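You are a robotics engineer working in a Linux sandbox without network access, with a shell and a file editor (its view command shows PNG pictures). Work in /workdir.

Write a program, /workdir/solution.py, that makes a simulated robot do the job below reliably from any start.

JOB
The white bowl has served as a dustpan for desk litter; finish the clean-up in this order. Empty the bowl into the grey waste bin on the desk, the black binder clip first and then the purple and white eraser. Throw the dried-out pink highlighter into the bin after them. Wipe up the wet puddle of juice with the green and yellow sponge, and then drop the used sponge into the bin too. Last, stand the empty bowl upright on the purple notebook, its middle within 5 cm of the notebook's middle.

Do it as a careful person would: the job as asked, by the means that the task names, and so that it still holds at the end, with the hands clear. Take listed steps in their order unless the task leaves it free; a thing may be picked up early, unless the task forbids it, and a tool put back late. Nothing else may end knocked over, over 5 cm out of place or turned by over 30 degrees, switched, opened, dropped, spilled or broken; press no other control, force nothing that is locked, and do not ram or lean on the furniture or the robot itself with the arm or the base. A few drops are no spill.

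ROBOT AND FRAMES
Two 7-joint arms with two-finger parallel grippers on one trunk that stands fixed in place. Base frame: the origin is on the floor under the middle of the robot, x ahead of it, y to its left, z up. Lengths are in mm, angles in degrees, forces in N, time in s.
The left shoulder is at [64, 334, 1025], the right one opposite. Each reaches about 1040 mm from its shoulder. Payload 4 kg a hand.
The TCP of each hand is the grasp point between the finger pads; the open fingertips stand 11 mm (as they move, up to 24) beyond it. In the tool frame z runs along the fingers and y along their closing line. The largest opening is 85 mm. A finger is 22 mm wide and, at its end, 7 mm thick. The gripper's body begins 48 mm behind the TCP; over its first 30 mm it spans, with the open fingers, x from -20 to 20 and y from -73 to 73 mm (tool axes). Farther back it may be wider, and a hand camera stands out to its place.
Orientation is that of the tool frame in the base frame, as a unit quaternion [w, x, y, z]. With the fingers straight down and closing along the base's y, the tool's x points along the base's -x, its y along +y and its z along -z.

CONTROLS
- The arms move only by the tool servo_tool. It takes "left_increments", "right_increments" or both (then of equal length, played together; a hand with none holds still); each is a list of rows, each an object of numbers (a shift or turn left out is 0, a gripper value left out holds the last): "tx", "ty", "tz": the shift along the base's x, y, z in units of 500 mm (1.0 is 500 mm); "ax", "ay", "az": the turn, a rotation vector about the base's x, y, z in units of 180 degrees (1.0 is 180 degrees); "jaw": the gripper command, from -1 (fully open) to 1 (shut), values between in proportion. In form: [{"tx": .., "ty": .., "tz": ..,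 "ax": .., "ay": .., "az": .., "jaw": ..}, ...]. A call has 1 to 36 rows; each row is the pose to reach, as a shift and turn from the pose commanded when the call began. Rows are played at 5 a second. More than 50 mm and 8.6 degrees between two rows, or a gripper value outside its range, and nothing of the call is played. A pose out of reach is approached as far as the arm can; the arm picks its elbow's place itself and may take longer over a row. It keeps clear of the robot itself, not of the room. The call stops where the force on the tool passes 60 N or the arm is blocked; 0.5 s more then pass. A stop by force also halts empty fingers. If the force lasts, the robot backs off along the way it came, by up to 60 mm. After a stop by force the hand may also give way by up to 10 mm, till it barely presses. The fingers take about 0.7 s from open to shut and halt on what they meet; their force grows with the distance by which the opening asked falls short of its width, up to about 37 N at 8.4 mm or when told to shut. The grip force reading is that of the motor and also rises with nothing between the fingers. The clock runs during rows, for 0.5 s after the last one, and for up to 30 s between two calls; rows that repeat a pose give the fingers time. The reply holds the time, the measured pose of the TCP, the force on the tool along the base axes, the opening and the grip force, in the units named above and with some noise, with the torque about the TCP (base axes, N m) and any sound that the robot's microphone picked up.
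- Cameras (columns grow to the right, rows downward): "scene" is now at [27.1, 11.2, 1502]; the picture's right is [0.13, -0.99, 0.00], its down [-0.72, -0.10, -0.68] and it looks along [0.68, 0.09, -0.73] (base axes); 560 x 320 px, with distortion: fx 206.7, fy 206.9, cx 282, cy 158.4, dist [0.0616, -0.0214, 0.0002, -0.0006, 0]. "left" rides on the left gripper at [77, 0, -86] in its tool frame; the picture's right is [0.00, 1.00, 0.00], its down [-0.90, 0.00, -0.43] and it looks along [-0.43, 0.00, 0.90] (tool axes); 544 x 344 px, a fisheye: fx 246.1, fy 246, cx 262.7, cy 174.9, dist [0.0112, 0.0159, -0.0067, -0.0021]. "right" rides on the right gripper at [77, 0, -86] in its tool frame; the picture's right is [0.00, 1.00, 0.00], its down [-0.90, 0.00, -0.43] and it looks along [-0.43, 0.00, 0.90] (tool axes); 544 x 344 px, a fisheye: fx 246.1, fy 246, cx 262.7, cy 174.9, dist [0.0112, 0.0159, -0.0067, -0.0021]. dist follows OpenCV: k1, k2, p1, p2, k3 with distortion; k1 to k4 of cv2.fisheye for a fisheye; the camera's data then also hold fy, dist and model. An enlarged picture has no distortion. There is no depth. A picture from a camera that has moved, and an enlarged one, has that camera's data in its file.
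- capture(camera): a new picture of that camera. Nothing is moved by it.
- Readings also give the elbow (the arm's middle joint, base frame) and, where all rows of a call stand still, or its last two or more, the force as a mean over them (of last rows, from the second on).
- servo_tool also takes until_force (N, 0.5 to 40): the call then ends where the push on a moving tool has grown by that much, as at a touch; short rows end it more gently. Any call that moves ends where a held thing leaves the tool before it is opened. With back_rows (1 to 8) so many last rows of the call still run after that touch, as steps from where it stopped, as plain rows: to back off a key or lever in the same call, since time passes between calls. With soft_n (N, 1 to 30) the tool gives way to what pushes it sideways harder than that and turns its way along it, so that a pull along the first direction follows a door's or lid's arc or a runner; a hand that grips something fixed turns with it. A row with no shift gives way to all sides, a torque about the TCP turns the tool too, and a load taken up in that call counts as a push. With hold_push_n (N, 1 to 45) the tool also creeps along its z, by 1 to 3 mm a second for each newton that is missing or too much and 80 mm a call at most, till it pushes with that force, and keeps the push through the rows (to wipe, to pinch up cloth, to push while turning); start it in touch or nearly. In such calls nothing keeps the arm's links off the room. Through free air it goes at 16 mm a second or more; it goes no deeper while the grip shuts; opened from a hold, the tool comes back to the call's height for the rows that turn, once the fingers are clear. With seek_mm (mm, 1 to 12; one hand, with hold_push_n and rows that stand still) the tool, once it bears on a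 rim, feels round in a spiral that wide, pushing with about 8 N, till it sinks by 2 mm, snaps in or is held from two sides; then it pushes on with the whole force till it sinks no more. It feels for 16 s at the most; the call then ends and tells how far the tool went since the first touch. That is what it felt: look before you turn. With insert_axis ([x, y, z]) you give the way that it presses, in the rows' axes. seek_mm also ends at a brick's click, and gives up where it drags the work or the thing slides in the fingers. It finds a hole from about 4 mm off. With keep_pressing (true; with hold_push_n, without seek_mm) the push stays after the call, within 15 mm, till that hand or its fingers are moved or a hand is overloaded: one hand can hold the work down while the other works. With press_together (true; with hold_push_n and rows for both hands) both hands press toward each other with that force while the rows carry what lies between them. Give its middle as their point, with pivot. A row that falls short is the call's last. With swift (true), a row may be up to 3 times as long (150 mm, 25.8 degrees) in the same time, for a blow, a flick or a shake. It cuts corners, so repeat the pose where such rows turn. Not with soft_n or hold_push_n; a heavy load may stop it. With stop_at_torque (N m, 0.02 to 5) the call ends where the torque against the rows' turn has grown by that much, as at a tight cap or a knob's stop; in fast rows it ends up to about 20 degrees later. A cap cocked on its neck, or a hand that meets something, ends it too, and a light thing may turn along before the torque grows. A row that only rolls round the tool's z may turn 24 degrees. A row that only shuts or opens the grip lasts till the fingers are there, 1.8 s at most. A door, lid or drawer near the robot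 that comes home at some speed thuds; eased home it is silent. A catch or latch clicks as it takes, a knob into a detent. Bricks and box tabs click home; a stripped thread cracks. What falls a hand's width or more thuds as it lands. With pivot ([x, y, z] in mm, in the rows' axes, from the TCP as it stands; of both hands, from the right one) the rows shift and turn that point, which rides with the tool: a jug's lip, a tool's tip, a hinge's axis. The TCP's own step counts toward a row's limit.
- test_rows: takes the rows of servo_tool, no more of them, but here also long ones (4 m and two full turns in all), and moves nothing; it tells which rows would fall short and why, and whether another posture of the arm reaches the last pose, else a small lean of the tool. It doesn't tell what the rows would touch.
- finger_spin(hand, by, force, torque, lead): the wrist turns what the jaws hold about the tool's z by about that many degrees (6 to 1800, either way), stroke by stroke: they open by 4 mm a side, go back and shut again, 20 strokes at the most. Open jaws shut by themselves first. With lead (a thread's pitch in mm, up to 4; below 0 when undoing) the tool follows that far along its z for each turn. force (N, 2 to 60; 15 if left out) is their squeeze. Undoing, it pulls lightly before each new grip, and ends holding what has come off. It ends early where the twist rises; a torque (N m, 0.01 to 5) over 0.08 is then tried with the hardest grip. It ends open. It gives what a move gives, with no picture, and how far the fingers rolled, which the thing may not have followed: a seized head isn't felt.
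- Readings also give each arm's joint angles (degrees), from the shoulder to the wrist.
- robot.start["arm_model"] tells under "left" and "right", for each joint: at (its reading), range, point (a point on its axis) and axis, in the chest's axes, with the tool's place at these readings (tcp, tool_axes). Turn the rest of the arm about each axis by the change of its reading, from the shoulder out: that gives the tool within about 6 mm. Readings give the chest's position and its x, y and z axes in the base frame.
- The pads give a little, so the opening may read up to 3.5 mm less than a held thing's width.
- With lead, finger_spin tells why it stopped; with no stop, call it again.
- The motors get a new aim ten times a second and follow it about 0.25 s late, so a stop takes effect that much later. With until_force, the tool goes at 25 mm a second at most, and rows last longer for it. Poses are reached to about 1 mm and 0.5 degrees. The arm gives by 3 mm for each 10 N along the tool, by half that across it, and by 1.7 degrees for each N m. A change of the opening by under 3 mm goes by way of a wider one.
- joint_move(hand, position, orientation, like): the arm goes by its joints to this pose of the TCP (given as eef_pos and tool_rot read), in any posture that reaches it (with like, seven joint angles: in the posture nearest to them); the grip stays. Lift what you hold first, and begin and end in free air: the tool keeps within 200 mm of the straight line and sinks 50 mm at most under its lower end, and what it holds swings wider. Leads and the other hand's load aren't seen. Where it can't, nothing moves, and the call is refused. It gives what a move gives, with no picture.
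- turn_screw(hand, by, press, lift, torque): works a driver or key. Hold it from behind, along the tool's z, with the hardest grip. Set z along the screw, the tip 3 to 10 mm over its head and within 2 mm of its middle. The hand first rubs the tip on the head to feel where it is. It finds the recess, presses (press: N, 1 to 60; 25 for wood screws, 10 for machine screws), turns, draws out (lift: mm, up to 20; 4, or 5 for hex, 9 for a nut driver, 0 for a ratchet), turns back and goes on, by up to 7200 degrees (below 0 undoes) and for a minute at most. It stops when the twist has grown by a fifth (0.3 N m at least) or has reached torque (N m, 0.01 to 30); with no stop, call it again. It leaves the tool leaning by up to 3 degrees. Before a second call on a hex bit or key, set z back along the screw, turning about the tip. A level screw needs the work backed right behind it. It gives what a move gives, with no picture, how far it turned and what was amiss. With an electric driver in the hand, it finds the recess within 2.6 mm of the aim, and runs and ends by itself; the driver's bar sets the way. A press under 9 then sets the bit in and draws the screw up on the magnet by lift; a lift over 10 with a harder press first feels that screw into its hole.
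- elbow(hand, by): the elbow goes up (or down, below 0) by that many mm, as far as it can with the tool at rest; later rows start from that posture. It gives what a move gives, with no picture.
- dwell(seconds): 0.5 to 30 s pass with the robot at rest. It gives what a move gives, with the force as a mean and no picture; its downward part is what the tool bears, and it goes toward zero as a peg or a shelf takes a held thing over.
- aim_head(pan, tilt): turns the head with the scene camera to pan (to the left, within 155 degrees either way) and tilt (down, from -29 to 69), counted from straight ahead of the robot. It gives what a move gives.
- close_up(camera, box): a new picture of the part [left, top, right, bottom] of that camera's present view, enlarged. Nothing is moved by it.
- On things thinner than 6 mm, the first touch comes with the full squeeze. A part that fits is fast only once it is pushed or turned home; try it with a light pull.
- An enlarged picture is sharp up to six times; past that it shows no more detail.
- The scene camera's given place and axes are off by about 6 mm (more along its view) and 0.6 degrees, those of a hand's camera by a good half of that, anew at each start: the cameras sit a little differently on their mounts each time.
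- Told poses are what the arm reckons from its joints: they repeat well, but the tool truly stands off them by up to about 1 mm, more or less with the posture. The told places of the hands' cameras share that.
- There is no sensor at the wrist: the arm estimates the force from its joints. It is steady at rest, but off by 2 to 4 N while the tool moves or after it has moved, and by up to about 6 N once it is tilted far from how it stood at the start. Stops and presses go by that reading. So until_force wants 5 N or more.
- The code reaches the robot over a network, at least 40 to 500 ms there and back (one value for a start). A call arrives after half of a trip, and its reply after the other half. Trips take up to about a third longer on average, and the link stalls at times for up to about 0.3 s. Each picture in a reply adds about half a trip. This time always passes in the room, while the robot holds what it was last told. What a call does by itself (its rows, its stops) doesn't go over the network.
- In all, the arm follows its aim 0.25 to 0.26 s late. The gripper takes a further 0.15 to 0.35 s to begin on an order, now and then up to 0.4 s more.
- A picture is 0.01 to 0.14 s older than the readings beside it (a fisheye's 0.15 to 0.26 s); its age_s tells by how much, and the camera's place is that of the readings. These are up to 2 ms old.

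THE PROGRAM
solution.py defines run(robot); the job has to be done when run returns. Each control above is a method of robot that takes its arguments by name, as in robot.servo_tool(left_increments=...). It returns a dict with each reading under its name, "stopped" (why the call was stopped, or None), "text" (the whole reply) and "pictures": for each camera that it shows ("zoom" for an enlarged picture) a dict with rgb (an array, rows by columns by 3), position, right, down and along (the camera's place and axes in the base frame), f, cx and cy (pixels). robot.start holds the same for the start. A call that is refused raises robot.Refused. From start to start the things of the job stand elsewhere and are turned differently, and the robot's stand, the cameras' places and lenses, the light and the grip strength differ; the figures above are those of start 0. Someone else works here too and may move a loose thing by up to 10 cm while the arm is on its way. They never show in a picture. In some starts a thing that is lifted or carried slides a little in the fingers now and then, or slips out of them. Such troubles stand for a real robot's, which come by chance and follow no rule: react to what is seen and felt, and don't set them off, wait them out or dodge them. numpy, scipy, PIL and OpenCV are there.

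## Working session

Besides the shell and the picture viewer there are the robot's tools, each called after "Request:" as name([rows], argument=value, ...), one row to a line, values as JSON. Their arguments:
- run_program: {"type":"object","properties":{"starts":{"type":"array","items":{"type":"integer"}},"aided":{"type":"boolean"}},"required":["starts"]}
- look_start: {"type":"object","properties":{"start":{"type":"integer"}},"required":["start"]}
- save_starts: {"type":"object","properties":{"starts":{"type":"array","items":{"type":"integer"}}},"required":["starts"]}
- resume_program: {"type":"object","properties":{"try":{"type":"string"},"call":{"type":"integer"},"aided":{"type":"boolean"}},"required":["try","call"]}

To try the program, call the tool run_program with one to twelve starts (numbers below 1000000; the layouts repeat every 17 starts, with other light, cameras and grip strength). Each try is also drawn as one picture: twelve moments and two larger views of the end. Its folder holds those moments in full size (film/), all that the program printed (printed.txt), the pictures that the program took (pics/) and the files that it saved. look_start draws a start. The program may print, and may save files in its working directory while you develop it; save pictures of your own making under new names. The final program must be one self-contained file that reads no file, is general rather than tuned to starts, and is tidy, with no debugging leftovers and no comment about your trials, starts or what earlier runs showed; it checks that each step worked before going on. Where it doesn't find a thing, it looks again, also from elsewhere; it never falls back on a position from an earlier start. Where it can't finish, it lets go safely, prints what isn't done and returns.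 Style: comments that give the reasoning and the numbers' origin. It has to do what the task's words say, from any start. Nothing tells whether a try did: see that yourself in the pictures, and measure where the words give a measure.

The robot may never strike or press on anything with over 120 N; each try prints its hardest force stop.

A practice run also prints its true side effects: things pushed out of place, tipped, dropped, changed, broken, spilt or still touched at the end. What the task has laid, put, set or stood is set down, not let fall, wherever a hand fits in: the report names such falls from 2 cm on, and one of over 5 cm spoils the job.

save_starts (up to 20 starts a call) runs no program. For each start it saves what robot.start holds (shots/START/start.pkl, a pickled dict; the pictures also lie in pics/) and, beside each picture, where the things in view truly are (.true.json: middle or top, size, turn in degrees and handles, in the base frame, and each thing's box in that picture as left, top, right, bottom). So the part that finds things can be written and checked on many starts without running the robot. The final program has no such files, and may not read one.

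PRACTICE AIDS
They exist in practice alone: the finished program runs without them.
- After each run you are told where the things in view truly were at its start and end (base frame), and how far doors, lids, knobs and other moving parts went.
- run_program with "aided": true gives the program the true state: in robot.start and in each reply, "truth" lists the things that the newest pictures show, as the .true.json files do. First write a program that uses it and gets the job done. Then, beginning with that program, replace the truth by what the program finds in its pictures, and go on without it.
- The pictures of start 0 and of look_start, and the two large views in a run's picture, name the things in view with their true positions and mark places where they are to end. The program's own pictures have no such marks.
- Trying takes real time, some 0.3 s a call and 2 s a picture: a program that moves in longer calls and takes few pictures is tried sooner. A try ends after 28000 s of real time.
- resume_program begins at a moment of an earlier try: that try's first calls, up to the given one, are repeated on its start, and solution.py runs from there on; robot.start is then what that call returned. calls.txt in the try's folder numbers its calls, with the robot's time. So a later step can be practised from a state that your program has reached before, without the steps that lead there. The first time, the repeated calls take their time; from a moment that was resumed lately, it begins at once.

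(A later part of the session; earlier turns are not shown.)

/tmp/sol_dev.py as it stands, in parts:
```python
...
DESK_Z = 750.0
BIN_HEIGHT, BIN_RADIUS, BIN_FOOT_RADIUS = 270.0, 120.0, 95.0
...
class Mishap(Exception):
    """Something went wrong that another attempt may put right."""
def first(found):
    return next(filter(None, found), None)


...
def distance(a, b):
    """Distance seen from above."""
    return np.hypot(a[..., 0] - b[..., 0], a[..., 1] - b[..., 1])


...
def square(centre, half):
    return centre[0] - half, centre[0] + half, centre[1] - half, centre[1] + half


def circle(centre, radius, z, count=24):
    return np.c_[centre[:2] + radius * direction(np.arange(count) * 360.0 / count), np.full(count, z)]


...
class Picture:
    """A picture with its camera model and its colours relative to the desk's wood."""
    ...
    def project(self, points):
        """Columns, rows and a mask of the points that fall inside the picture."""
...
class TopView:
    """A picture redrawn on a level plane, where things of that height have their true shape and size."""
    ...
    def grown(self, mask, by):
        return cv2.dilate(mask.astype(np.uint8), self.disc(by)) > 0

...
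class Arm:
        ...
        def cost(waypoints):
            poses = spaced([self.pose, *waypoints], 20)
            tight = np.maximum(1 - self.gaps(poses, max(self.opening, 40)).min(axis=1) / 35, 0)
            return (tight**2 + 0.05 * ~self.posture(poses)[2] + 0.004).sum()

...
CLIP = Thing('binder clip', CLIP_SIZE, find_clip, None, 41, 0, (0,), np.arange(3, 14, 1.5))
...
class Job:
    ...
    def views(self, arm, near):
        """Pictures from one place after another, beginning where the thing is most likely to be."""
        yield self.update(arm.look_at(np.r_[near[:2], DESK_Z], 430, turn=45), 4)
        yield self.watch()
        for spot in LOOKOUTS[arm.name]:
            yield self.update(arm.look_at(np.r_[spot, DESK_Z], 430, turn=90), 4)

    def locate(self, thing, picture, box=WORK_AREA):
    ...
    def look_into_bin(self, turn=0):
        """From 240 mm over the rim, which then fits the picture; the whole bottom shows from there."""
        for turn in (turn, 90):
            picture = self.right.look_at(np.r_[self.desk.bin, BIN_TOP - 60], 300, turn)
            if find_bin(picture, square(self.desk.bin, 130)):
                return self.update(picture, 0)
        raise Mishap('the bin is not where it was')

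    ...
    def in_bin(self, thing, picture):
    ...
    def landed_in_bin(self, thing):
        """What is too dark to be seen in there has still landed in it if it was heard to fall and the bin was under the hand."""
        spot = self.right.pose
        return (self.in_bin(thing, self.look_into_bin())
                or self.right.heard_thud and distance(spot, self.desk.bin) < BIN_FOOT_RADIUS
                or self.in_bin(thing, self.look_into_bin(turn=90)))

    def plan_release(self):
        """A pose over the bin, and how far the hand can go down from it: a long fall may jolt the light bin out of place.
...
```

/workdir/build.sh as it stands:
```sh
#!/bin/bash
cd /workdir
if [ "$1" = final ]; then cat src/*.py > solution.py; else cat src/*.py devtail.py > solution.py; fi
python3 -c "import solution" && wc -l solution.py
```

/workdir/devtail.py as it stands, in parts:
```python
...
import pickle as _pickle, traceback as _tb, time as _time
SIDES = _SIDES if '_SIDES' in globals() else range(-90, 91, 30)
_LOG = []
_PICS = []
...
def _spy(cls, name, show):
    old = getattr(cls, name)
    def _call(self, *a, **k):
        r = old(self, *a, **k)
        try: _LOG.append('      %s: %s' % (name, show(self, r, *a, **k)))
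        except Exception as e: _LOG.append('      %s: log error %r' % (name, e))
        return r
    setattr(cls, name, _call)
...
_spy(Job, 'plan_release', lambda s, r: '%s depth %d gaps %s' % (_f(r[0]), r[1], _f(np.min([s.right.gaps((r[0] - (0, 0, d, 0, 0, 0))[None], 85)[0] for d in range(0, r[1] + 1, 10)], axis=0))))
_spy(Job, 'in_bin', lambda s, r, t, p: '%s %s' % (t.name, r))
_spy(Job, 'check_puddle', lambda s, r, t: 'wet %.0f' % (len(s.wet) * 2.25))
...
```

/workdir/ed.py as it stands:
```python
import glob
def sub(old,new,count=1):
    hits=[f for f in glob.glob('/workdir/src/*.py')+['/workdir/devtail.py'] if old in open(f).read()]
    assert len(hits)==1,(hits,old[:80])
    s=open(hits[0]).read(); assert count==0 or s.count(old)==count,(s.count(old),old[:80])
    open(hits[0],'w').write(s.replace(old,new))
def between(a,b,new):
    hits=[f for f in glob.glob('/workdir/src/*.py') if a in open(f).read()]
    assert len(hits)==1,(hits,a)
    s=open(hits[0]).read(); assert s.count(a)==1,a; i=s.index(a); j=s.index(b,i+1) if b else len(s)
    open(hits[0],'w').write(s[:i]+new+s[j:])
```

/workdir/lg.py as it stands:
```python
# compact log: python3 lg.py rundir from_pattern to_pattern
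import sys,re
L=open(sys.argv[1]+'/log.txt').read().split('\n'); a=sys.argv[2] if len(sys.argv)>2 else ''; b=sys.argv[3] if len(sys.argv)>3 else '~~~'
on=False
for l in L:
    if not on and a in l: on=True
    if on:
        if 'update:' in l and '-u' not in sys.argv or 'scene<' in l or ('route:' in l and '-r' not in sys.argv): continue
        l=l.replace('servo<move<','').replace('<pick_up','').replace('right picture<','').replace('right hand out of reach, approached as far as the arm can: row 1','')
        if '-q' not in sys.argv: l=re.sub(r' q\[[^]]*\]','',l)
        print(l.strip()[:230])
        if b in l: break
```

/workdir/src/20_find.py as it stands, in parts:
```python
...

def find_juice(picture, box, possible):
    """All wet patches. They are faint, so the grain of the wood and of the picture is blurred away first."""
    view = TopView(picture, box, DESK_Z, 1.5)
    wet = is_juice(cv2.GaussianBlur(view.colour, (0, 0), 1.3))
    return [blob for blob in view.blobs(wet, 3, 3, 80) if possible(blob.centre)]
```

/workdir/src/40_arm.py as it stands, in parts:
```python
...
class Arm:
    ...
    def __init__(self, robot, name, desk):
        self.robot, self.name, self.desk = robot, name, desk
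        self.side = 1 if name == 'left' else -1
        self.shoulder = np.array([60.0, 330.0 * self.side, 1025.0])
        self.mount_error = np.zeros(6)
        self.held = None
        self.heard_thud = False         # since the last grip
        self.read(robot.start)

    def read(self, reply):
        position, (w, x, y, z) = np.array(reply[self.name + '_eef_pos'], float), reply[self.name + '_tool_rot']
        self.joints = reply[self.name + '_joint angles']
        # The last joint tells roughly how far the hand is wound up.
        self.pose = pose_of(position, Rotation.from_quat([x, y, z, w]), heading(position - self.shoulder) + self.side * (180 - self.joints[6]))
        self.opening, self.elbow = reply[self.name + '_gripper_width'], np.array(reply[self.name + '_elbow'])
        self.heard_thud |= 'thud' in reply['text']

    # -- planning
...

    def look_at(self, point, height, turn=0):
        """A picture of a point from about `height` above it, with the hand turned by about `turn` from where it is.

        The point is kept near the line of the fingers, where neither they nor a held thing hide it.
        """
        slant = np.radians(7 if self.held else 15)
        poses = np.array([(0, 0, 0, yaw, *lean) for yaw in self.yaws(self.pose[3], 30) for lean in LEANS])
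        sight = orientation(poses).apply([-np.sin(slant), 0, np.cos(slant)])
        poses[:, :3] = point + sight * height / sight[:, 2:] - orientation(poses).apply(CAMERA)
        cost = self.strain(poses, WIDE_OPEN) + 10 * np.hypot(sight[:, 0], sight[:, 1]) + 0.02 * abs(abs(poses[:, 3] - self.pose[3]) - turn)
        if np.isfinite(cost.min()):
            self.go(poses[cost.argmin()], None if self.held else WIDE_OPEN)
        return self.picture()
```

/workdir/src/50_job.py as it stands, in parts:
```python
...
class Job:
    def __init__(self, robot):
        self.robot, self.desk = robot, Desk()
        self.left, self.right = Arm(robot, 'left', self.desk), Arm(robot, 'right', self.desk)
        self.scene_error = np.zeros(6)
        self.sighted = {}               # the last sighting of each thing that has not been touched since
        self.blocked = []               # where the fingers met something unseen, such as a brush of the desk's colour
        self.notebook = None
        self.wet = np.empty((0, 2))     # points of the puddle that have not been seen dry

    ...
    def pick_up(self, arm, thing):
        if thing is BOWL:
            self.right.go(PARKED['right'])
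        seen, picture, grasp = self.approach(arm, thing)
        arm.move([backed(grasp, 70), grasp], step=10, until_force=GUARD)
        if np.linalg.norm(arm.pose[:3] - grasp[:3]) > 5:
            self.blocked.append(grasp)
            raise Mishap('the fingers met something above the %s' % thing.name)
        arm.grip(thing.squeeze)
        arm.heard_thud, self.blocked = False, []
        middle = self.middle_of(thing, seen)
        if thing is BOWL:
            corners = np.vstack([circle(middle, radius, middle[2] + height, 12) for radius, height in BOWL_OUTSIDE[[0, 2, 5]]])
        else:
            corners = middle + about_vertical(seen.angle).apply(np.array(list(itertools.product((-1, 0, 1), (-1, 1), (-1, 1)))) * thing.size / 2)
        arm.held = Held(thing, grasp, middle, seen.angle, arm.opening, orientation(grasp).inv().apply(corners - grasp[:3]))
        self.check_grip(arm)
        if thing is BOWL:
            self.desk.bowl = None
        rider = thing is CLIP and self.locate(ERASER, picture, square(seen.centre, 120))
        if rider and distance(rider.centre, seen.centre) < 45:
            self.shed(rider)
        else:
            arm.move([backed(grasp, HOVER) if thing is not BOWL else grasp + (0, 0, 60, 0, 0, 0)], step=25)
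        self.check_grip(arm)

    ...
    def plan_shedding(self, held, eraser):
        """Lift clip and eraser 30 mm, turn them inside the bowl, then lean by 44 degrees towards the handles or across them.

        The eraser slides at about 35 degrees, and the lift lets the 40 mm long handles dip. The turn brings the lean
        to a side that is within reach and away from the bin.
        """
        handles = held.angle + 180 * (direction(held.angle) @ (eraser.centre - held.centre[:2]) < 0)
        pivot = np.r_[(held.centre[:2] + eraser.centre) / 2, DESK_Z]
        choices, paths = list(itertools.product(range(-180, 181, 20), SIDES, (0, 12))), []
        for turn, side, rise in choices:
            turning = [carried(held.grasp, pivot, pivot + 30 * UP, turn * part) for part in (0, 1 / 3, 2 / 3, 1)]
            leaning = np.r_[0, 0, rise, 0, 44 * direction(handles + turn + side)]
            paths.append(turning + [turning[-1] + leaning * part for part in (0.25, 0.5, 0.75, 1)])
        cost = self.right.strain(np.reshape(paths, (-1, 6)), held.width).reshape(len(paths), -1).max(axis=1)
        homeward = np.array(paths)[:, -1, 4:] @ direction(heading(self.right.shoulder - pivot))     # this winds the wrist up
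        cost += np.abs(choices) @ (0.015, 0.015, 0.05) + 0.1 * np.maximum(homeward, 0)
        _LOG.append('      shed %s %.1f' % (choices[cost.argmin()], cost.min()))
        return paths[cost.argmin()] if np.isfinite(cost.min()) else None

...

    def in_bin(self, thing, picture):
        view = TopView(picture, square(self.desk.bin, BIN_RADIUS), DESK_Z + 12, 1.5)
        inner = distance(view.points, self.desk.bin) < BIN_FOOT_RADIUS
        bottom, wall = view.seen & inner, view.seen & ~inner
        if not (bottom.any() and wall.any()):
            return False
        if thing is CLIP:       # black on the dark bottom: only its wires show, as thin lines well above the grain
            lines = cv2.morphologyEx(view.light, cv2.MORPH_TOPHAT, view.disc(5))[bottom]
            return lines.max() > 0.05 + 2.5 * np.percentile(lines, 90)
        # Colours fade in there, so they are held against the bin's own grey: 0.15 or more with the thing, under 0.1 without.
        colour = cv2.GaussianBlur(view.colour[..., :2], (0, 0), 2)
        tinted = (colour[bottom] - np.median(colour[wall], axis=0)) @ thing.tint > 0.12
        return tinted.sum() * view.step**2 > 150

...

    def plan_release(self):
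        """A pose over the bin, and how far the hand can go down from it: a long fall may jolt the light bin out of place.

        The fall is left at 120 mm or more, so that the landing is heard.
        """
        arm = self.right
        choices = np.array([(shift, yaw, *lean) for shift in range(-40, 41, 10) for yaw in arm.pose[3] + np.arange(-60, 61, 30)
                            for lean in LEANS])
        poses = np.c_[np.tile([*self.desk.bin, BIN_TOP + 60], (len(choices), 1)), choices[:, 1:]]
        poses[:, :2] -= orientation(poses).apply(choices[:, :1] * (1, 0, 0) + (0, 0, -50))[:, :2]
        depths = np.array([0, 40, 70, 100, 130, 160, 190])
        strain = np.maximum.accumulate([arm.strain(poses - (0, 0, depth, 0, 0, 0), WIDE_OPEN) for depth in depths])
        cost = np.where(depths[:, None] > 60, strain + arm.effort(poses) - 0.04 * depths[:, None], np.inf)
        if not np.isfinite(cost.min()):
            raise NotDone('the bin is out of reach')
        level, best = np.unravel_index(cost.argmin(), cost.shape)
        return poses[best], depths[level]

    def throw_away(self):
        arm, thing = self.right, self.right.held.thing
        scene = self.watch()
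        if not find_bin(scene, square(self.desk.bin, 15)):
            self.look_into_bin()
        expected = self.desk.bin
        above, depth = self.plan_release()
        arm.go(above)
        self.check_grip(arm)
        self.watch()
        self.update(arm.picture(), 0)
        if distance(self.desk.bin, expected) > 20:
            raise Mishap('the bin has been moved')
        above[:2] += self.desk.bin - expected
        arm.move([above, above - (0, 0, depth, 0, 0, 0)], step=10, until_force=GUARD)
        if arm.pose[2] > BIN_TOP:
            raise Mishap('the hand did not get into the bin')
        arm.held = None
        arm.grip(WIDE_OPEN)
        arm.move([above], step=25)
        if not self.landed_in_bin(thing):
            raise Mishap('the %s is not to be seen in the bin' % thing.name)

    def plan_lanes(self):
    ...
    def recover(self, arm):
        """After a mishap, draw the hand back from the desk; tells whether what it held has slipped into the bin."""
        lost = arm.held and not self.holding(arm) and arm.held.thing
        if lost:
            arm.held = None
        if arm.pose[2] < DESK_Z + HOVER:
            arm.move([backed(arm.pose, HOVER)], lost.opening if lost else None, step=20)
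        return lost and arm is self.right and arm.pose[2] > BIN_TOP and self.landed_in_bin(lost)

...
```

```bash
cd /workdir; cat > /tmp/e2.py <<'EOF'
from ed import *
between("    def in_bin(self, thing, picture):", "    def plan_release(self):", '''    def in_bin(self, thing):
        """Look into the bin for a thing; if it doesn't show, once more from another side."""
        pictures = (self.look_into_bin(turn) for turn in (0, 90))
        if thing is CLIP:
            return any(shows_edges(self.right.close_up(picture, circle(self.desk.bin, BIN_FOOT_RADIUS, DESK_Z)), self.desk.bin)
                       for picture in pictures)
        return any(shows_tint(picture, self.desk.bin, thing.tint) for picture in pictures)

''')
sub('''def find_juice(picture, box, possible):''', '''def shows_tint(picture, waste_bin, tint):
    """Whether something of this tint lies in the bin. Colours fade in there, so they are held against its own grey."""
    view = TopView(picture, square(waste_bin, BIN_RADIUS), DESK_Z + 12, 1.5)
    inner = distance(view.points, waste_bin) < BIN_FOOT_RADIUS
    bottom, wall = view.seen & inner, view.seen & ~inner
    if not wall.any():
        return False
    colour = cv2.GaussianBlur(view.colour[..., :2], (0, 0), 2)
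    tinted = (colour[bottom] - np.median(colour[wall], axis=0)) @ tint > 0.12       # the bare bottom stays under 0.1
    return tinted.sum() * view.step**2 > 150


def shows_edges(close_up, waste_bin):
    """Whether anything lies in the bin. The black clip has no tint, but the bare bottom has no sharp edges."""
    view = TopView(close_up, square(waste_bin, BIN_FOOT_RADIUS), DESK_Z + 12, 0.5)
    bottom = (distance(view.points, waste_bin) < BIN_FOOT_RADIUS - 15) & ~view.grown(~view.seen, 6)
    detail = abs(cv2.GaussianBlur(view.light, (0, 0), 1) - cv2.GaussianBlur(view.light, (0, 0), 4))
    return (detail[bottom] > 0.08).sum() * view.step**2 > 60        # grain reaches 0.05; the clip covers some 300 mm2


def find_juice(picture, box, possible):''')
sub('''    def look_at(self, point, height, turn=0):''', '''    def close_up(self, picture, points):
        """An enlarged picture of the part of the present view that holds these points. It has no distortion."""
        corners = np.clip(np.column_stack(picture.project(points)[:2]), 0, picture.hidden.shape[::-1]).astype(int)
        box = np.r_[corners.min(axis=0), corners.max(axis=0)].tolist()
        data = self.robot.close_up(camera=self.name, box=box)['pictures']['zoom']
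        return Picture({**data, 'fy': data['f'], 'dist': np.zeros(5)}, self.mount_error)

    def look_at(self, point, height, turn=0):''')
sub('''        self.heard_thud = False         # since the last grip\n''','')
sub('''        self.heard_thud |= 'thud' in reply['text']\n''','')
sub('''        arm.heard_thud, self.blocked = False, []''','''        self.blocked = []''')
sub('''        The fall is left at 120 mm or more, so that the landing is heard.''','''        The fingertips stay 120 mm over the bottom, clear of a highlighter that leans on the wall.''')
sub('''        if not self.landed_in_bin(thing):
            raise Mishap('the %s is not to be seen in the bin' % thing.name)
''','''        # Let go below the rim and not to be found on the desk, it is in the bin even if it cannot be made out there.
        if not self.in_bin(thing):
            self.sighted[thing.name] = first(self.locate(thing, picture) for picture in self.views(arm, arm.pose))
            if self.sighted[thing.name]:
                raise Mishap('the %s has missed the bin' % thing.name)
''')
sub("self.landed_in_bin(lost)","self.in_bin(lost)")
sub("_spy(Job, 'in_bin', lambda s, r, t, p:","_spy(Job, 'in_bin', lambda s, r, t:")
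sub("range(-180, 181, 20), SIDES, (0, 12)","range(-180, 181, 20), range(-90, 91, 30), (0, 12)")
sub("        _LOG.append('      shed %s %.1f' % (choices[cost.argmin()], cost.min()))\n","")
sub("SIDES = _SIDES if '_SIDES' in globals() else range(-90, 91, 30)\n","")
EOF
PYTHONPATH=. python3 /tmp/e2.py; ./build.sh; awk 'length>125{print FILENAME":"FNR": "length}' src/*.py | wc -l; awk 'length>120{print FILENAME":"FNR": "length}' src/*.py | wc -l
```

```text
1378 solution.py
26
52
```

Request:
run_program(starts=[385,386,387,388,389,390,391,392,393,394,395,396])

```text
start 385: the program ran to its end; ended at 330 s after 139 calls; force stops 0; side effects: none; picture: runs/037_start385/film.png
truly, at the start (base frame, mm): binder clip middle [520.0, -121.0, 766.0], turned 0.0 degrees; waste bin middle [525.0, 150.0, 885.0], turned -90.0 degrees; eraser middle [525.0, -108.0, 770.0], turned -1.0 degrees; highlighter middle [570.0, -11.0, 758.0], turned -13.0 degrees; sponge middle [462.0, -305.0, 766.0]; cereal bowl middle [525.0, -120.0, 784.0], turned -90.0 degrees; notebook middle [636.0, 517.0, 756.0], turned 13.0 degrees
truly, at the end (base frame, mm): binder clip middle [563.0, 170.0, 762.0], turned -57.0 degrees; waste bin middle [525.0, 150.0, 885.0], turned -90.0 degrees; cereal bowl middle [639.0, 519.0, 797.0], turned -15.0 degrees; notebook middle [636.0, 517.0, 756.0], turned 13.0 degrees; left tempo fader middle [452.0, -758.0, 791.0], slid to 18.0 (shut 0.0, open 36.0); left play key middle [435.0, -782.0, 787.0], slid to -0.0 (shut 0.0, open 2.0); left pad mode key middle [453.0, -780.0, 787.0], slid to -0.0 (shut 0.0, open 2.0); left cue key middle [434.0, -808.0, 787.0], slid to -0.0 (shut 0.0, open 2.0); left deck first pad middle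 [469.0, -780.0, 787.0], slid to -0.0 (shut 0.0, open 2.0); left deck second pad middle [468.0, -799.0, 787.0], slid to -0.0 (shut 0.0, open 2.0); left beat key middle [434.0, -834.0, 787.0], slid to -0.0 (shut 0.0, open 2.0); left deck third pad middle [468.0, -819.0, 787.0], slid to -0.0 (shut 0.0, open 2.0)
truly, parts that move: platter turns from 0 (shut) to 360 (open) degrees: -0 at the start, -0 to -0 on the way, -0 at the end; tape stop key slides from 0 (shut) to 2 (open) mm: -0 at the start, -0 to -0 on the way, -0 at the end; tape rewind key slides from 0 (shut) to 2 (open) mm: -0 at the start, -0 to -0 on the way, -0 at the end; tape play key slides from 0 (shut) to 2 (open) mm: -0 at the start, -0 to -0 on the way, -0 at the end; tape record key slides from 0 (shut) to 2 (open) mm: -0 at the start, -0 to -0 on the way, -0 at the end; speed switch slides from 0 (shut) to 30 (open) mm: 0 at the start, 0 to 0 on the way, 0 at the end; tape recorder lid turns from 0 (shut) to 100 (open) degrees: -0 at the start, -0 to -0 on the way, -0 at the end; record player start key slides from 0 (shut) to 2 (open) mm: -0 at the start, -0 to -0 on the way, -0 at the end
steps done 7 clock 329.4 cpu 15

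start 386: the program ran to its end; ended at 276 s after 139 calls; force stops 0; side effects: none; picture: runs/037_start386/film.png
truly, at the start (base frame, mm): binder clip middle [517.0, -188.0, 766.0], turned -83.0 degrees; waste bin middle [487.0, 81.0, 885.0], turned -103.0 degrees; eraser middle [530.0, -191.0, 770.0], turned -84.0 degrees; highlighter middle [640.0, -180.0, 758.0], turned -90.0 degrees; sponge middle [469.0, -438.0, 766.0]; cereal bowl middle [518.0, -193.0, 784.0], turned -173.0 degrees; notebook middle [607.0, 408.0, 756.0], turned -161.0 degrees
truly, at the end (base frame, mm): binder clip middle [482.0, 86.0, 762.0], turned -115.0 degrees; waste bin middle [487.0, 81.0, 885.0], turned -103.0 degrees; cereal bowl middle [619.0, 416.0, 797.0], turned -84.0 degrees; notebook middle [607.0, 408.0, 756.0], turned -161.0 degrees
truly, parts that move: tape record key slides from 0 (shut) to 2 (open) mm: -0 at the start, -0 to -0 on the way, -0 at the end; tape recorder lid turns from 0 (shut) to 100 (open) degrees: -0 at the start, -0 to -0 on the way, -0 at the end; tape stop key slides from 0 (shut) to 2 (open) mm: -0 at the start, -0 to -0 on the way, -0 at the end; tape rewind key slides from 0 (shut) to 2 (open) mm: -0 at the start, -0 to -0 on the way, -0 at the end; tape play key slides from 0 (shut) to 2 (open) mm: -0 at the start, -0 to -0 on the way, -0 at the end; speed switch slides from 0 (shut) to 30 (open) mm: 0 at the start, 0 to 0 on the way, 0 at the end; platter turns from 0 (shut) to 360 (open) degrees: -0 at the start, -0 to -0 on the way, -0 at the end; top desk drawers desk drawer slides from 0 (shut) to 385 (open) mm: 0 at the start, 0 to 0 on the way, 0 at the end
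steps done 7 clock 276.4 cpu 16

start 387: the program ran to its end; ended at 270 s after 137 calls; force stops 0; side effects: none; picture: runs/037_start387/film.png
truly, at the start (base frame, mm): binder clip middle [570.0, -171.0, 766.0], turned 0.0 degrees; waste bin middle [537.0, 154.0, 885.0], turned -178.0 degrees; eraser middle [575.0, -158.0, 770.0], turned -1.0 degrees; highlighter middle [531.0, -61.0, 758.0], turned -169.0 degrees; sponge middle [517.0, -511.0, 766.0]; cereal bowl middle [575.0, -170.0, 784.0], turned -90.0 degrees; notebook middle [590.0, 475.0, 756.0], turned -130.0 degrees
truly, at the end (base frame, mm): binder clip middle [571.0, 160.0, 762.0], turned -116.0 degrees; waste bin middle [537.0, 154.0, 885.0], turned -178.0 degrees; sponge middle [594.0, 134.0, 789.0]; cereal bowl middle [593.0, 471.0, 797.0], turned 19.0 degrees; notebook middle [590.0, 475.0, 756.0], turned -130.0 degrees
truly, parts that move: tape stop key slides from 0 (shut) to 2 (open) mm: -0 at the start, -0 to -0 on the way, -0 at the end; platter turns from 0 (shut) to 360 (open) degrees: -0 at the start, -0 to -0 on the way, -0 at the end; tape rewind key slides from 0 (shut) to 2 (open) mm: -0 at the start, -0 to -0 on the way, -0 at the end; tape play key slides from 0 (shut) to 2 (open) mm: -0 at the start, -0 to -0 on the way, -0 at the end; speed switch slides from 0 (shut) to 30 (open) mm: 0 at the start, 0 to 0 on the way, 0 at the end; tape record key slides from 0 (shut) to 2 (open) mm: -0 at the start, -0 to -0 on the way, -0 at the end; tape recorder lid turns from 0 (shut) to 100 (open) degrees: -0 at the start, -0 to -0 on the way, -0 at the end; record player start key slides from 0 (shut) to 2 (open) mm: -0 at the start, -0 to -0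 on the way, -0 at the end
steps done 7 clock 269.9 cpu 14

start 388: the program ran to its end; ended at 285 s after 137 calls; force stops 0; side effects: none; picture: runs/037_start388/film.png
truly, at the start (base frame, mm): binder clip middle [523.0, -136.0, 766.0], turned -55.0 degrees; waste bin middle [575.0, 100.0, 885.0], turned -90.0 degrees; eraser middle [536.0, -133.0, 770.0], turned -56.0 degrees; highlighter middle [690.0, -130.0, 758.0], turned -90.0 degrees; sponge middle [478.0, -567.0, 766.0]; cereal bowl middle [526.0, -140.0, 784.0], turned -145.0 degrees; notebook middle [636.0, 465.0, 756.0], turned -173.0 degrees
truly, at the end (base frame, mm): binder clip middle [603.0, 131.0, 762.0], turned -50.0 degrees; waste bin middle [575.0, 100.0, 885.0], turned -90.0 degrees; cereal bowl middle [644.0, 462.0, 797.0], turned 116.0 degrees; notebook middle [636.0, 465.0, 756.0], turned -173.0 degrees
truly, parts that move: tape play key slides from 0 (shut) to 2 (open) mm: -0 at the start, -0 to -0 on the way, -0 at the end; tape stop key slides from 0 (shut) to 2 (open) mm: -0 at the start, -0 to -0 on the way, -0 at the end; tape rewind key slides from 0 (shut) to 2 (open) mm: -0 at the start, -0 to -0 on the way, -0 at the end; speed switch slides from 0 (shut) to 30 (open) mm: 0 at the start, 0 to 0 on the way, 0 at the end; tape record key slides from 0 (shut) to 2 (open) mm: -0 at the start, -0 to -0 on the way, -0 at the end; tape recorder lid turns from 0 (shut) to 100 (open) degrees: -0 at the start, -0 to -0 on the way, -0 at the end; platter turns from 0 (shut) to 360 (open) degrees: -0 at the start, -0 to -0 on the way, -0 at the end; record player start key slides from 0 (shut) to 2 (open) mm: -0 at the start, -0 to -0 on the way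, -0 at the end
steps done 7 clock 285.4 cpu 15

start 389: the program ran to its end; ended at 273 s after 129 calls; force stops 0; side effects: none; picture: runs/037_start389/film.png
truly, at the start (base frame, mm): binder clip middle [526.0, -125.0, 766.0], turned 1.0 degrees; waste bin middle [489.0, 120.0, 885.0], turned 102.0 degrees; eraser middle [531.0, -112.0, 770.0], turned 0.0 degrees; highlighter middle [640.0, -130.0, 758.0], turned -90.0 degrees; sponge middle [542.0, -540.0, 766.0]; cereal bowl middle [531.0, -124.0, 784.0], turned -89.0 degrees; notebook middle [549.0, 450.0, 756.0], turned -161.0 degrees
truly, at the end (base frame, mm): binder clip middle [515.0, 84.0, 770.0], turned 178.0 degrees; waste bin middle [489.0, 120.0, 885.0], turned 102.0 degrees; cereal bowl middle [541.0, 435.0, 797.0], turned 0.0 degrees; notebook middle [549.0, 450.0, 756.0], turned -160.0 degrees; left tempo fader middle [452.0, -808.0, 791.0], slid to 18.0 (shut 0.0, open 36.0); left play key middle [435.0, -832.0, 787.0], slid to -0.0 (shut 0.0, open 2.0)
truly, parts that move: tape rewind key slides from 0 (shut) to 2 (open) mm: -0 at the start, -0 to -0 on the way, -0 at the end; tape play key slides from 0 (shut) to 2 (open) mm: -0 at the start, -0 to -0 on the way, -0 at the end; tape record key slides from 0 (shut) to 2 (open) mm: -0 at the start, -0 to -0 on the way, -0 at the end; tape recorder lid turns from 0 (shut) to 100 (open) degrees: -0 at the start, -0 to -0 on the way, -0 at the end; tape stop key slides from 0 (shut) to 2 (open) mm: -0 at the start, -0 to -0 on the way, -0 at the end; speed switch slides from 0 (shut) to 30 (open) mm: 0 at the start, 0 to 0 on the way, 0 at the end; platter turns from 0 (shut) to 360 (open) degrees: -0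 at the start, -0 to -0 on the way, -0 at the end; record player start key slides from 0 (shut) to 2 (open) mm: -0 at the start, -0 to -0 on the way, -0 at the end
steps done 7 clock 273.2 cpu 15

start 390: the program ran to its end; ended at 273 s after 126 calls; force stops 0; side effects: none; picture: runs/037_start390/film.png
truly, at the start (base frame, mm): binder clip middle [559.0, -141.0, 766.0], turned -173.0 degrees; waste bin middle [540.0, 149.0, 885.0], turned 94.0 degrees; eraser middle [556.0, -154.0, 770.0], turned -174.0 degrees; highlighter middle [647.0, -29.0, 758.0], turned 175.0 degrees; sponge middle [556.0, -554.0, 766.0]; cereal bowl middle [554.0, -142.0, 784.0], turned 97.0 degrees; notebook middle [529.0, 426.0, 756.0], turned -12.0 degrees
truly, at the end (base frame, mm): binder clip middle [537.0, 113.0, 762.0], turned 124.0 degrees; waste bin middle [540.0, 149.0, 885.0], turned 94.0 degrees; cereal bowl middle [527.0, 424.0, 797.0], turned -38.0 degrees; notebook middle [529.0, 426.0, 756.0], turned -12.0 degrees
truly, parts that move: tape stop key slides from 0 (shut) to 2 (open) mm: -0 at the start, -0 to -0 on the way, -0 at the end; tape rewind key slides from 0 (shut) to 2 (open) mm: -0 at the start, -0 to -0 on the way, -0 at the end; tape play key slides from 0 (shut) to 2 (open) mm: -0 at the start, -0 to -0 on the way, -0 at the end; tape record key slides from 0 (shut) to 2 (open) mm: -0 at the start, -0 to -0 on the way, -0 at the end; tape recorder lid turns from 0 (shut) to 100 (open) degrees: -0 at the start, -0 to -0 on the way, -0 at the end; speed switch slides from 0 (shut) to 30 (open) mm: 0 at the start, 0 to 0 on the way, 0 at the end; platter turns from 0 (shut) to 360 (open) degrees: -0 at the start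, -0 to -0 on the way, -0 at the end; top desk drawers desk drawer slides from 0 (shut) to 385 (open) mm: 0 at the start, 0 to 0 on the way, 0 at the end
steps done 7 clock 273.2 cpu 15

start 391: the program ran to its end; ended at 331 s after 155 calls; force stops 0; side effects: none; picture: runs/037_start391/film.png
truly, at the start (base frame, mm): binder clip middle [494.0, -123.0, 766.0], turned -102.0 degrees; waste bin middle [525.0, 100.0, 885.0], turned -90.0 degrees; eraser middle [506.0, -130.0, 770.0], turned -103.0 degrees; highlighter middle [640.0, -130.0, 758.0], turned -90.0 degrees; sponge middle [476.0, -508.0, 766.0]; cereal bowl middle [494.0, -128.0, 784.0], turned 168.0 degrees; notebook middle [550.0, 412.0, 756.0], turned 160.0 degrees
truly, at the end (base frame, mm): binder clip middle [562.0, 104.0, 779.0], turned -126.0 degrees; waste bin middle [525.0, 100.0, 885.0], turned -90.0 degrees; cereal bowl middle [553.0, 401.0, 797.0], turned 33.0 degrees; notebook middle [550.0, 412.0, 756.0], turned 160.0 degrees; left tempo fader middle [452.0, -808.0, 791.0], slid to 18.0 (shut 0.0, open 36.0); left play key middle [435.0, -832.0, 787.0], slid to -0.0 (shut 0.0, open 2.0)
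truly, parts that move: tape stop key slides from 0 (shut) to 2 (open) mm: -0 at the start, -0 to -0 on the way, -0 at the end; tape rewind key slides from 0 (shut) to 2 (open) mm: -0 at the start, -0 to -0 on the way, -0 at the end; tape play key slides from 0 (shut) to 2 (open) mm: -0 at the start, -0 to -0 on the way, -0 at the end; speed switch slides from 0 (shut) to 30 (open) mm: 0 at the start, 0 to 0 on the way, 0 at the end; tape recorder lid turns from 0 (shut) to 100 (open) degrees: -0 at the start, -0 to -0 on the way, -0 at the end; tape record key slides from 0 (shut) to 2 (open) mm: -0 at the start, -0 to -0 on the way, -0 at the end; platter turns from 0 (shut) to 360 (open) degrees: -0 at the start, -0 to -0 on the way, -0 at the end; top desk drawers desk drawer slides from 0 (shut) to 385 (open) mm: 0 at the start, 0 to 0 on the way, 0 at the end
Trying again: the bowl is not seen upright on the middle of the notebook
steps done 7 clock 330.4 cpu 16

start 392: the program ran to its end; ended at 297 s after 145 calls; force stops 0; side effects: none; picture: runs/037_start392/film.png
truly, at the start (base frame, mm): binder clip middle [500.0, -358.0, 766.0], turned -174.0 degrees; waste bin middle [524.0, 52.0, 885.0], turned 91.0 degrees; eraser middle [496.0, -371.0, 770.0], turned -175.0 degrees; highlighter middle [690.0, -130.0, 758.0], turned -90.0 degrees; sponge middle [686.0, -500.0, 766.0]; cereal bowl middle [495.0, -359.0, 784.0], turned 96.0 degrees; notebook middle [542.0, 472.0, 756.0], turned -31.0 degrees
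truly, at the end (base frame, mm): binder clip middle [572.0, 21.0, 762.0], turned -115.0 degrees; waste bin middle [524.0, 52.0, 885.0], turned 91.0 degrees; cereal bowl middle [540.0, 469.0, 797.0], turned -127.0 degrees; notebook middle [542.0, 472.0, 756.0], turned -31.0 degrees
truly, parts that move: record player start key slides from 0 (shut) to 2 (open) mm: -0 at the start, -0 to -0 on the way, -0 at the end; record player volume knob turns from -140 (shut) to 140 (open) degrees: -140 at the start, -140 to -140 on the way, -140 at the end; speed switch slides from 0 (shut) to 30 (open) mm: 0 at the start, 0 to 0 on the way, 0 at the end; platter turns from 0 (shut) to 360 (open) degrees: -0 at the start, -0 to -0 on the way, -0 at the end; tonearm turns from 14 (shut) to -2 (open) degrees: 13.9 at the start, 13.9 to 13.9 on the way, 13.9 at the end; tape recorder lid turns from 0 (shut) to 100 (open) degrees: -0 at the start, -0 to -0 on the way, -0 at the end; top desk drawers desk drawer slides from 0 (shut) to 385 (open) mm: 0 at the start, 0 to 0 on the way, 0 at the end; left tempo fader slides from 0 (shut) to 36 (open) mm: 18 at the start, 18 to 18 on the way, 18 at the end
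Trying again: the highlighter is not in the hand
steps done 7 clock 297.4 cpu 16

start 393: the program ran to its end; ended at 270 s after 135 calls; force stops 0; side effects: none; picture: runs/037_start393/film.png
truly, at the start (base frame, mm): binder clip middle [462.0, -244.0, 766.0], turned 90.0 degrees; waste bin middle [525.0, 50.0, 885.0], turned -90.0 degrees; eraser middle [450.0, -239.0, 770.0], turned 89.0 degrees; highlighter middle [606.0, -138.0, 758.0], turned 34.0 degrees; sponge middle [608.0, -564.0, 766.0]; cereal bowl middle [462.0, -239.0, 784.0], turned 0.0 degrees; notebook middle [517.0, 408.0, 756.0], turned -128.0 degrees
truly, at the end (base frame, mm): binder clip middle [528.0, 16.0, 779.0], turned -160.0 degrees; waste bin middle [525.0, 50.0, 885.0], turned -90.0 degrees; cereal bowl middle [505.0, 405.0, 797.0], turned -119.0 degrees; notebook middle [517.0, 408.0, 756.0], turned -128.0 degrees
truly, parts that move: tape stop key slides from 0 (shut) to 2 (open) mm: -0 at the start, -0 to -0 on the way, -0 at the end; speed switch slides from 0 (shut) to 30 (open) mm: 0 at the start, 0 to 0 on the way, 0 at the end; tape rewind key slides from 0 (shut) to 2 (open) mm: -0 at the start, -0 to -0 on the way, -0 at the end; tape play key slides from 0 (shut) to 2 (open) mm: -0 at the start, -0 to -0 on the way, -0 at the end; tape record key slides from 0 (shut) to 2 (open) mm: -0 at the start, -0 to -0 on the way, -0 at the end; record player start key slides from 0 (shut) to 2 (open) mm: -0 at the start, -0 to -0 on the way, -0 at the end; platter turns from 0 (shut) to 360 (open) degrees: -0 at the start, -0 to -0 on the way, -0 at the end; record player volume knob turns from -140 (shut) to 140 (open) degrees: -140 at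 the start, -140 to -140 on the way, -140 at the end
steps done 7 clock 270.1 cpu 14

start 394: the program ran to its end; ended at 312 s after 133 calls; force stops 0; side effects: none; picture: runs/037_start394/film.png
truly, at the start (base frame, mm): binder clip middle [423.0, -138.0, 766.0], turned -179.0 degrees; waste bin middle [422.0, 141.0, 885.0], turned 4.0 degrees; eraser middle [418.0, -151.0, 770.0], turned 180.0 degrees; highlighter middle [590.0, -80.0, 758.0], turned -90.0 degrees; sponge middle [435.0, -387.0, 766.0]; cereal bowl middle [418.0, -139.0, 784.0], turned 91.0 degrees; notebook middle [461.0, 463.0, 756.0], turned 162.0 degrees
truly, at the end (base frame, mm): binder clip middle [484.0, 146.0, 756.0], turned -25.0 degrees; waste bin middle [422.0, 141.0, 885.0], turned 4.0 degrees; cereal bowl middle [450.0, 452.0, 797.0], turned 138.0 degrees; notebook middle [461.0, 463.0, 756.0], turned 162.0 degrees; left tempo fader middle [402.0, -758.0, 791.0], slid to 18.0 (shut 0.0, open 36.0); left play key middle [385.0, -782.0, 787.0], slid to -0.0 (shut 0.0, open 2.0); left deck first pad middle [419.0, -780.0, 787.0], slid to -0.0 (shut 0.0, open 2.0); left cue key middle [384.0, -808.0, 787.0], slid to -0.0 (shut 0.0, open 2.0); left deck second pad middle [418.0, -799.0, 787.0], slid to -0.0 (shut 0.0, open 2.0); left beat key middle [384.0, -834.0, 787.0], slid to -0.0 (shut 0.0, open 2.0); left deck third pad middle [418.0, -819.0, 787.0], slid to -0.0 (shut 0.0, open 2.0); left jog wheel middle [479.0, -802.0, 793.0], turned to -0.0 degrees (shut 0.0, open 360.0); left deck fourth pad middle [418.0, -838.0, 787.0], slid to -0.0 (shut 0.0, open 2.0); crossfader middle [381.0, -871.0, 792.0], slid to 0.8 (shut 0.0, open 42.0)
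truly, parts that move: tape stop key slides from 0 (shut) to 2 (open) mm: -0 at the start, -0 to -0 on the way, -0 at the end; speed switch slides from 0 (shut) to 30 (open) mm: 0 at the start, 0 to 0 on the way, 0 at the end; tape rewind key slides from 0 (shut) to 2 (open) mm: -0 at the start, -0 to -0 on the way, -0 at the end; tape play key slides from 0 (shut) to 2 (open) mm: -0 at the start, -0 to -0 on the way, -0 at the end; record player start key slides from 0 (shut) to 2 (open) mm: -0 at the start, -0 to -0 on the way, -0 at the end; platter turns from 0 (shut) to 360 (open) degrees: -0 at the start, -0 to -0 on the way, -0 at the end; tape record key slides from 0 (shut) to 2 (open) mm: -0 at the start, -0 to -0 on the way, -0 at the end; tape recorder lid turns from 0 (shut) to 100 (open) degrees: -0 at the start, -0 to -0 on the way, -0 at the end
steps done 7 clock 312.3 cpu 15

start 395: the program ran to its end; ended at 277 s after 136 calls; force stops 0; side effects: none; picture: runs/037_start395/film.png
truly, at the start (base frame, mm): binder clip middle [570.0, -121.0, 766.0], turned 0.0 degrees; waste bin middle [575.0, 150.0, 885.0], turned -90.0 degrees; eraser middle [575.0, -108.0, 770.0], turned -1.0 degrees; highlighter middle [649.0, -17.0, 758.0], turned -174.0 degrees; sponge middle [534.0, -275.0, 766.0]; cereal bowl middle [575.0, -120.0, 784.0], turned -90.0 degrees; notebook middle [525.0, 410.0, 756.0], turned -58.0 degrees
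truly, at the end (base frame, mm): binder clip middle [640.0, 146.0, 762.0], turned -140.0 degrees; waste bin middle [575.0, 150.0, 885.0], turned -90.0 degrees; cereal bowl middle [520.0, 401.0, 797.0], turned 135.0 degrees; notebook middle [525.0, 410.0, 756.0], turned -58.0 degrees; left tempo fader middle [502.0, -758.0, 791.0], slid to 18.0 (shut 0.0, open 36.0); left play key middle [485.0, -782.0, 787.0], slid to -0.0 (shut 0.0, open 2.0); left pad mode key middle [503.0, -780.0, 787.0], slid to -0.0 (shut 0.0, open 2.0); left cue key middle [484.0, -808.0, 787.0], slid to -0.0 (shut 0.0, open 2.0)
truly, parts that move: tape stop key slides from 0 (shut) to 2 (open) mm: -0 at the start, -0 to -0 on the way, -0 at the end; platter turns from 0 (shut) to 360 (open) degrees: -0 at the start, -0 to -0 on the way, -0 at the end; tape rewind key slides from 0 (shut) to 2 (open) mm: -0 at the start, -0 to -0 on the way, -0 at the end; tape play key slides from 0 (shut) to 2 (open) mm: -0 at the start, -0 to -0 on the way, -0 at the end; speed switch slides from 0 (shut) to 30 (open) mm: 0 at the start, 0 to 0 on the way, 0 at the end; tape record key slides from 0 (shut) to 2 (open) mm: -0 at the start, -0 to -0 on the way, -0 at the end; tape recorder lid turns from 0 (shut) to 100 (open) degrees: -0 at the start, -0 to -0 on the way, -0 at the end; record player start key slides from 0 (shut) to 2 (open) mm: -0 at the start, -0 to -0 on the way, -0 at the end
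steps done 7 clock 277.4 cpu 14

start 396: the program ran to its end; ended at 322 s after 140 calls; force stops 0; side effects: none; picture: runs/037_start396/film.png
truly, at the start (base frame, mm): binder clip middle [459.0, -143.0, 766.0], turned -9.0 degrees; waste bin middle [520.0, 89.0, 885.0], turned -4.0 degrees; eraser middle [466.0, -131.0, 770.0], turned -10.0 degrees; highlighter middle [640.0, -130.0, 758.0], turned -90.0 degrees; sponge middle [435.0, -429.0, 766.0]; cereal bowl middle [464.0, -143.0, 784.0], turned -99.0 degrees; notebook middle [483.0, 407.0, 756.0], turned 92.0 degrees
truly, at the end (base frame, mm): binder clip middle [477.0, 52.0, 762.0], turned 116.0 degrees; waste bin middle [520.0, 89.0, 885.0], turned -4.0 degrees; cereal bowl middle [479.0, 396.0, 797.0], turned 126.0 degrees; notebook middle [483.0, 407.0, 756.0], turned 92.0 degrees; left tempo fader middle [452.0, -808.0, 791.0], slid to 18.0 (shut 0.0, open 36.0); left play key middle [435.0, -832.0, 787.0], slid to -0.0 (shut 0.0, open 2.0); left pad mode key middle [453.0, -830.0, 787.0], slid to -0.0 (shut 0.0, open 2.0)
truly, parts that move: tape rewind key slides from 0 (shut) to 2 (open) mm: -0 at the start, -0 to -0 on the way, -0 at the end; tape play key slides from 0 (shut) to 2 (open) mm: -0 at the start, -0 to -0 on the way, -0 at the end; tape stop key slides from 0 (shut) to 2 (open) mm: -0 at the start, -0 to -0 on the way, -0 at the end; speed switch slides from 0 (shut) to 30 (open) mm: 0 at the start, 0 to 0 on the way, 0 at the end; tape record key slides from 0 (shut) to 2 (open) mm: -0 at the start, -0 to -0 on the way, -0 at the end; tape recorder lid turns from 0 (shut) to 100 (open) degrees: -0 at the start, -0 to -0 on the way, -0 at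 the end; platter turns from 0 (shut) to 360 (open) degrees: -0 at the start, -0 to -0 on the way, -0 at the end; record player start key slides from 0 (shut) to 2 (open) mm: -0 at the start, -0 to -0 on the way, -0 at the end
steps done 7 clock 322.0 cpu 14
```

```bash
cd /workdir; python3 lg.py runs/037_start391 'Done: drop the sponge' | cut -c1-210; echo; python3 lg.py runs/037_start392 'Done: put the eraser' 'Done: throw' | cut -c1-200
```

```text
>>> Done: drop the sponge into the bin
112 t237 r go n19  pos[300 -620 1150] w85.2 f0 F[0.4 0.0 0.3] e[26 -472 1420]
113 t240 l go<look_at<views n14  pos[496 -83 1077] w85.2 f0 F[-1.1 0.1 0.1] e[239 174 1372]
114 pic#44 left picture<look_at<views<first<search
locate: bowl [493 -127] a0
best_grasp: [438 -159 791 120 -28 -16.0] gaps [8.0 inf 137 54]
115 t244 l go<approach n11  pos[392 -186 876] w36.0 f0 F[1.4 -0.1 -1.5] e[87 -23 1252]
117 pic#46 left picture<approach
locate: bowl [491 -129] a0
best_grasp: [436 -161 791 120 -28 -16.0] gaps [8.0 inf 138 54]
118 t250 l pick_up n12 {'until_force': 8.0} pos[436 -160 791] w36.0 f0 F[0.3 1.3 -0.3] e[116 -40 1217]
119 t252 l grip n3  pos[436 -160 791] w14.4 f23 F[-0.7 -0.2 -2.4] e[118 -39 1218]
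120 t254 l pick_up n5  pos[436 -160 851] w14.4 f23 F[0.6 0.9 -4.4] e[115 -23 1247]
122 pic#48 left picture<hold_over_notebook<stand_bowl
123 t260 l go<hold_over_notebook<stand_bowl n20  pos[466 -13.6 1185] w14.4 f23 F[1.0 0.6 -3.6] e[79 188 1421]
124 t264 l go<hold_over_notebook<stand_bowl n20  pos[545 353 1185] w14.4 f23 F[-1.0 -0.1 -1.9] e[224 264 1407]
125 t269 l go<hold_over_notebook<stand_bowl n20  pos[566 464 854] w13.6 f24 F[-1.2 -1.5 -3.4] e[413 408 1239]
126 t271 l go<hold_over_notebook<stand_bowl n0 {'by': 200} pos[566 464 854] w13.6 f24 F[-1.5 0.2 -3.5] e[374 473 1266] left hand out of reach, approached as far as the arm can: row 1
128 t276 l stand_bowl n20 {'until_force': 5} pos[567 464 802] w13.6 f23 F[-1.7 0.3 -2.3] e[389 483 1238] stopped in row 20 (left hand): the force on the tool changed by as much as was asked; the commanded pose 
129 t278 l grip<stand_bowl n3  pos[567 463 802] w36.4 f0 F[-2.3 0.5 0.2] e[389 483 1238]
130 t280 l stand_bowl n9  pos[576 499 912] w36.4 f0 F[-1.5 -0.4 0.4] e[368 491 1261]
131 t283 l go<look_at<stand_bowl n11  pos[595 383 1061] w85.2 f0 F[0.5 -1.3 -0.3] e[347 316 1332]
132 pic#50 left picture<look_at<stand_bowl
locate: bowl [548 397] a0
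133 t288 l go<look_at<stand_bowl n16  pos[532 358 1062] w85.2 f0 F[2.1 0.7 0.5] e[189 328 1425]
134 pic#51 left picture<look_at<stand_bowl
locate: bowl [547 396] a0
>>> Trying again: the bowl is not seen upright on the middle of the notebook
135 t293 r unwind_shoulder<go n0 {'position': [299.7, -619.5, 1149.6], 'orientation': [-0.0020001140097479055, 0.9400535845815252, 0.34101943866202156, -0.0010000570048740202], 'like': [0, 10, 0, 79.7, 21.0, 97
136 t295 r go n3  pos[300 -620 1150] w85.2 f0 F[0.2 1.2 -0.3] e[113 -366 1441]
best_grasp: [502 441 804 222 -14.9 30] gaps [19.7 inf 208 4.0]
137 t297 l go<approach n8  pos[478 490 888] w36.4 f0 F[-1.9 0.2 0.2] e[211 522 1367]
139 pic#53 left picture<approach
locate: bowl [547 396] a0
best_grasp: [502 441 804 222 -14.9 30] gaps [19.7 inf 207 4.0]
140 t303 l pick_up n12 {'until_force': 8.0} pos[502 441 804] w36.4 f0 F[-1.8 1.1 -0.2] e[260 545 1326]
141 t306 l grip n3  pos[501 441 804] w14.4 f23 F[-1.1 0.3 -0.5] e[261 542 1327]
142 t308 l pick_up n5  pos[503 441 864] w14.4 f23 F[-2.1 -0.4 -3.6] e[235 515 1360]
144 pic#55 left picture<hold_over_notebook<stand_bowl
145 t311 l go<hold_over_notebook<stand_bowl n3  pos[504 447 854] w14.4 f23 F[-1.7 0.7 -3.2] e[241 522 1353]
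147 pic#57 left picture<hold_over_notebook<stand_bowl
148 t316 l stand_bowl n20 {'until_force': 5} pos[505 447 803] w14.4 f23 F[-0.7 0.1 -1.4] e[263 546 1323] stopped in row 20 (left hand): the force on the tool changed by as much as was asked; the commanded pose 
149 t318 l grip<stand_bowl n3  pos[505 447 803] w36.0 f0 F[-1.5 0.7 0.1] e[264 546 1323]
150 t320 l stand_bowl n9  pos[488 481 911] w36.0 f0 F[-2.8 0.5 -1.4] e[210 508 1375]
151 t322 l go<look_at<stand_bowl n7  pos[506 382 1062] w84.8 f0 F[0.1 0.5 -1.8] e[137 324 1438]
152 pic#58 left picture<look_at<stand_bowl
locate: bowl [552 400] a0
>>> Done: stand the bowl on the notebook
153 t324 r go<clear_hands n3  pos[300 -620 1150] w85.2 f0 F[0.8 1.3 0.7] e[113 -366 1441]
154 t329 l go<clear_hands n20  pos[391 399 1160] w84.8 f0 F[-0.7 -2.1 0.1] e[78 338 1445]
155 t330 l go<clear_hands n4  pos[380 400 1170] w84.8 f0 F[-0.1 -0.6 0.0] e[74 337 1445]


>>> Done: put the eraser into the bin
best_grasp: [689 -136 778 -90 0.0 0.0] gaps [4.0 145 44 62]
53 t112 r go<approach n20  pos[688 -136 877] w32.4 f0 F[-0.2 0.4 0.0] e[404 -247 1253]
55 pic#23 approach
locate: highlighter [689 -138] a90 118x18
best_grasp: [689 -138 778 -90 0.0 0.0] gaps [4.0 145 46 60]
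56 t118 r pick_up n13 {'until_force': 8.0} pos[690 -138 779] w32.4 f0 F[0.3 0.8 1.1] e[422 -240 1219]
57 t120 r grip n3  pos[690 -138 779] w0.0 f32 F[0.0 1.3 0.5] e[422 -240 1219]
>>> Trying again: the highlighter is not in the hand
58 t122 r recover n7  pos[690 -138 879] w32.0 f0 F[0.9 0.9 -0.7] e[401 -246 1256]
59 t125 r go<look_at<views n12  pos[649 -162 1078] w85.2 f0 F[1.1 -0.1 -1.2] e[278 -275 1381]
60 pic#24 look_at<views<first<search
locate: highlighter [645 -55] a88 117x21
best_grasp: [644 -82 778 -272 -0.0 -7.0] gaps [2.6 119 23 46]
61 t130 r go<approach n20  pos[645 -94 877] w32.0 f0 F[0.5 0.5 -0.2] e[350 -171 1285]
62 t131 r go<approach n2  pos[644 -94 878] w32.0 f0 F[0.2 0.4 -0.6] e[348 -171 1287]
64 pic#26 approach
locate: highlighter [644 -53] a87 122x19
best_grasp: [643 -92 778 -273 -0.0 -7.0] gaps [2.5 110 30 53]
65 t137 r pick_up n13 {'until_force': 8.0} pos[642 -92 777] w32.0 f0 F[0.2 0.3 0.7] e[375 -159 1245]
66 t139 r grip n3  pos[643 -92 778] w16.8 f43 F[-0.2 0.6 0.7] e[375 -159 1245]
67 t141 r pick_up n7  pos[642 -103 877] w16.8 f44 F[0.5 1.3 -0.6] e[349 -176 1289]
plan_release: [533 39 1080 -243 -3.5 6.1] depth 130 gaps [149 226 23 104]
69 t146 r go<throw_away n16  pos[533 38 1079] w16.8 f44 F[1.5 0.0 0.1] e[261 -105 1318]
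71 pic#29 throw_away
72 t152 r throw_away n17 {'until_force': 8.0} pos[532 40 950] w16.8 f45 F[0.7 0.5 0.4] e[250 -90 1313]
73 t155 r grip<throw_away n3  pos[532 40 950] w84.8 f0 F[0.8 0.5 0.8] e[250 -90 1313] heard: thud
74 t157 r throw_away n8  pos[531 39 1080] w84.8 f0 F[1.3 -0.5 -0.4] e[263 -106 1317]
75 t160 r go<look_at<look_into_bin n12  pos[474 54 1158] w84.8 f0 F[1.4 -0.2 -0.5] e[178 -159 1391]
76 pic#30 look_at<look_into_bin<in_bin
in_bin: highlighter True
>>> Done: throw the highlighter into the bin
```

```bash
cd /workdir; cat runs/037_*/log.txt | grep 'in_bin:' | sort | uniq -c; grep -c 'zoom' runs/037_*/log.txt | tr '\n' ' '
```

```text
     12       in_bin: binder clip True
     12       in_bin: eraser True
     12       in_bin: highlighter True
     12       in_bin: sponge True
runs/037_start385/log.txt:1 runs/037_start386/log.txt:1 runs/037_start387/log.txt:1 runs/037_start388/log.txt:1 runs/037_start389/log.txt:1 runs/037_start390/log.txt:1 runs/037_start391/log.txt:1 runs/037_start392/log.txt:1 runs/037_start393/log.txt:1 runs/037_start394/log.txt:1 runs/037_start395/log.txt:1 runs/037_start396/log.txt:1 
```

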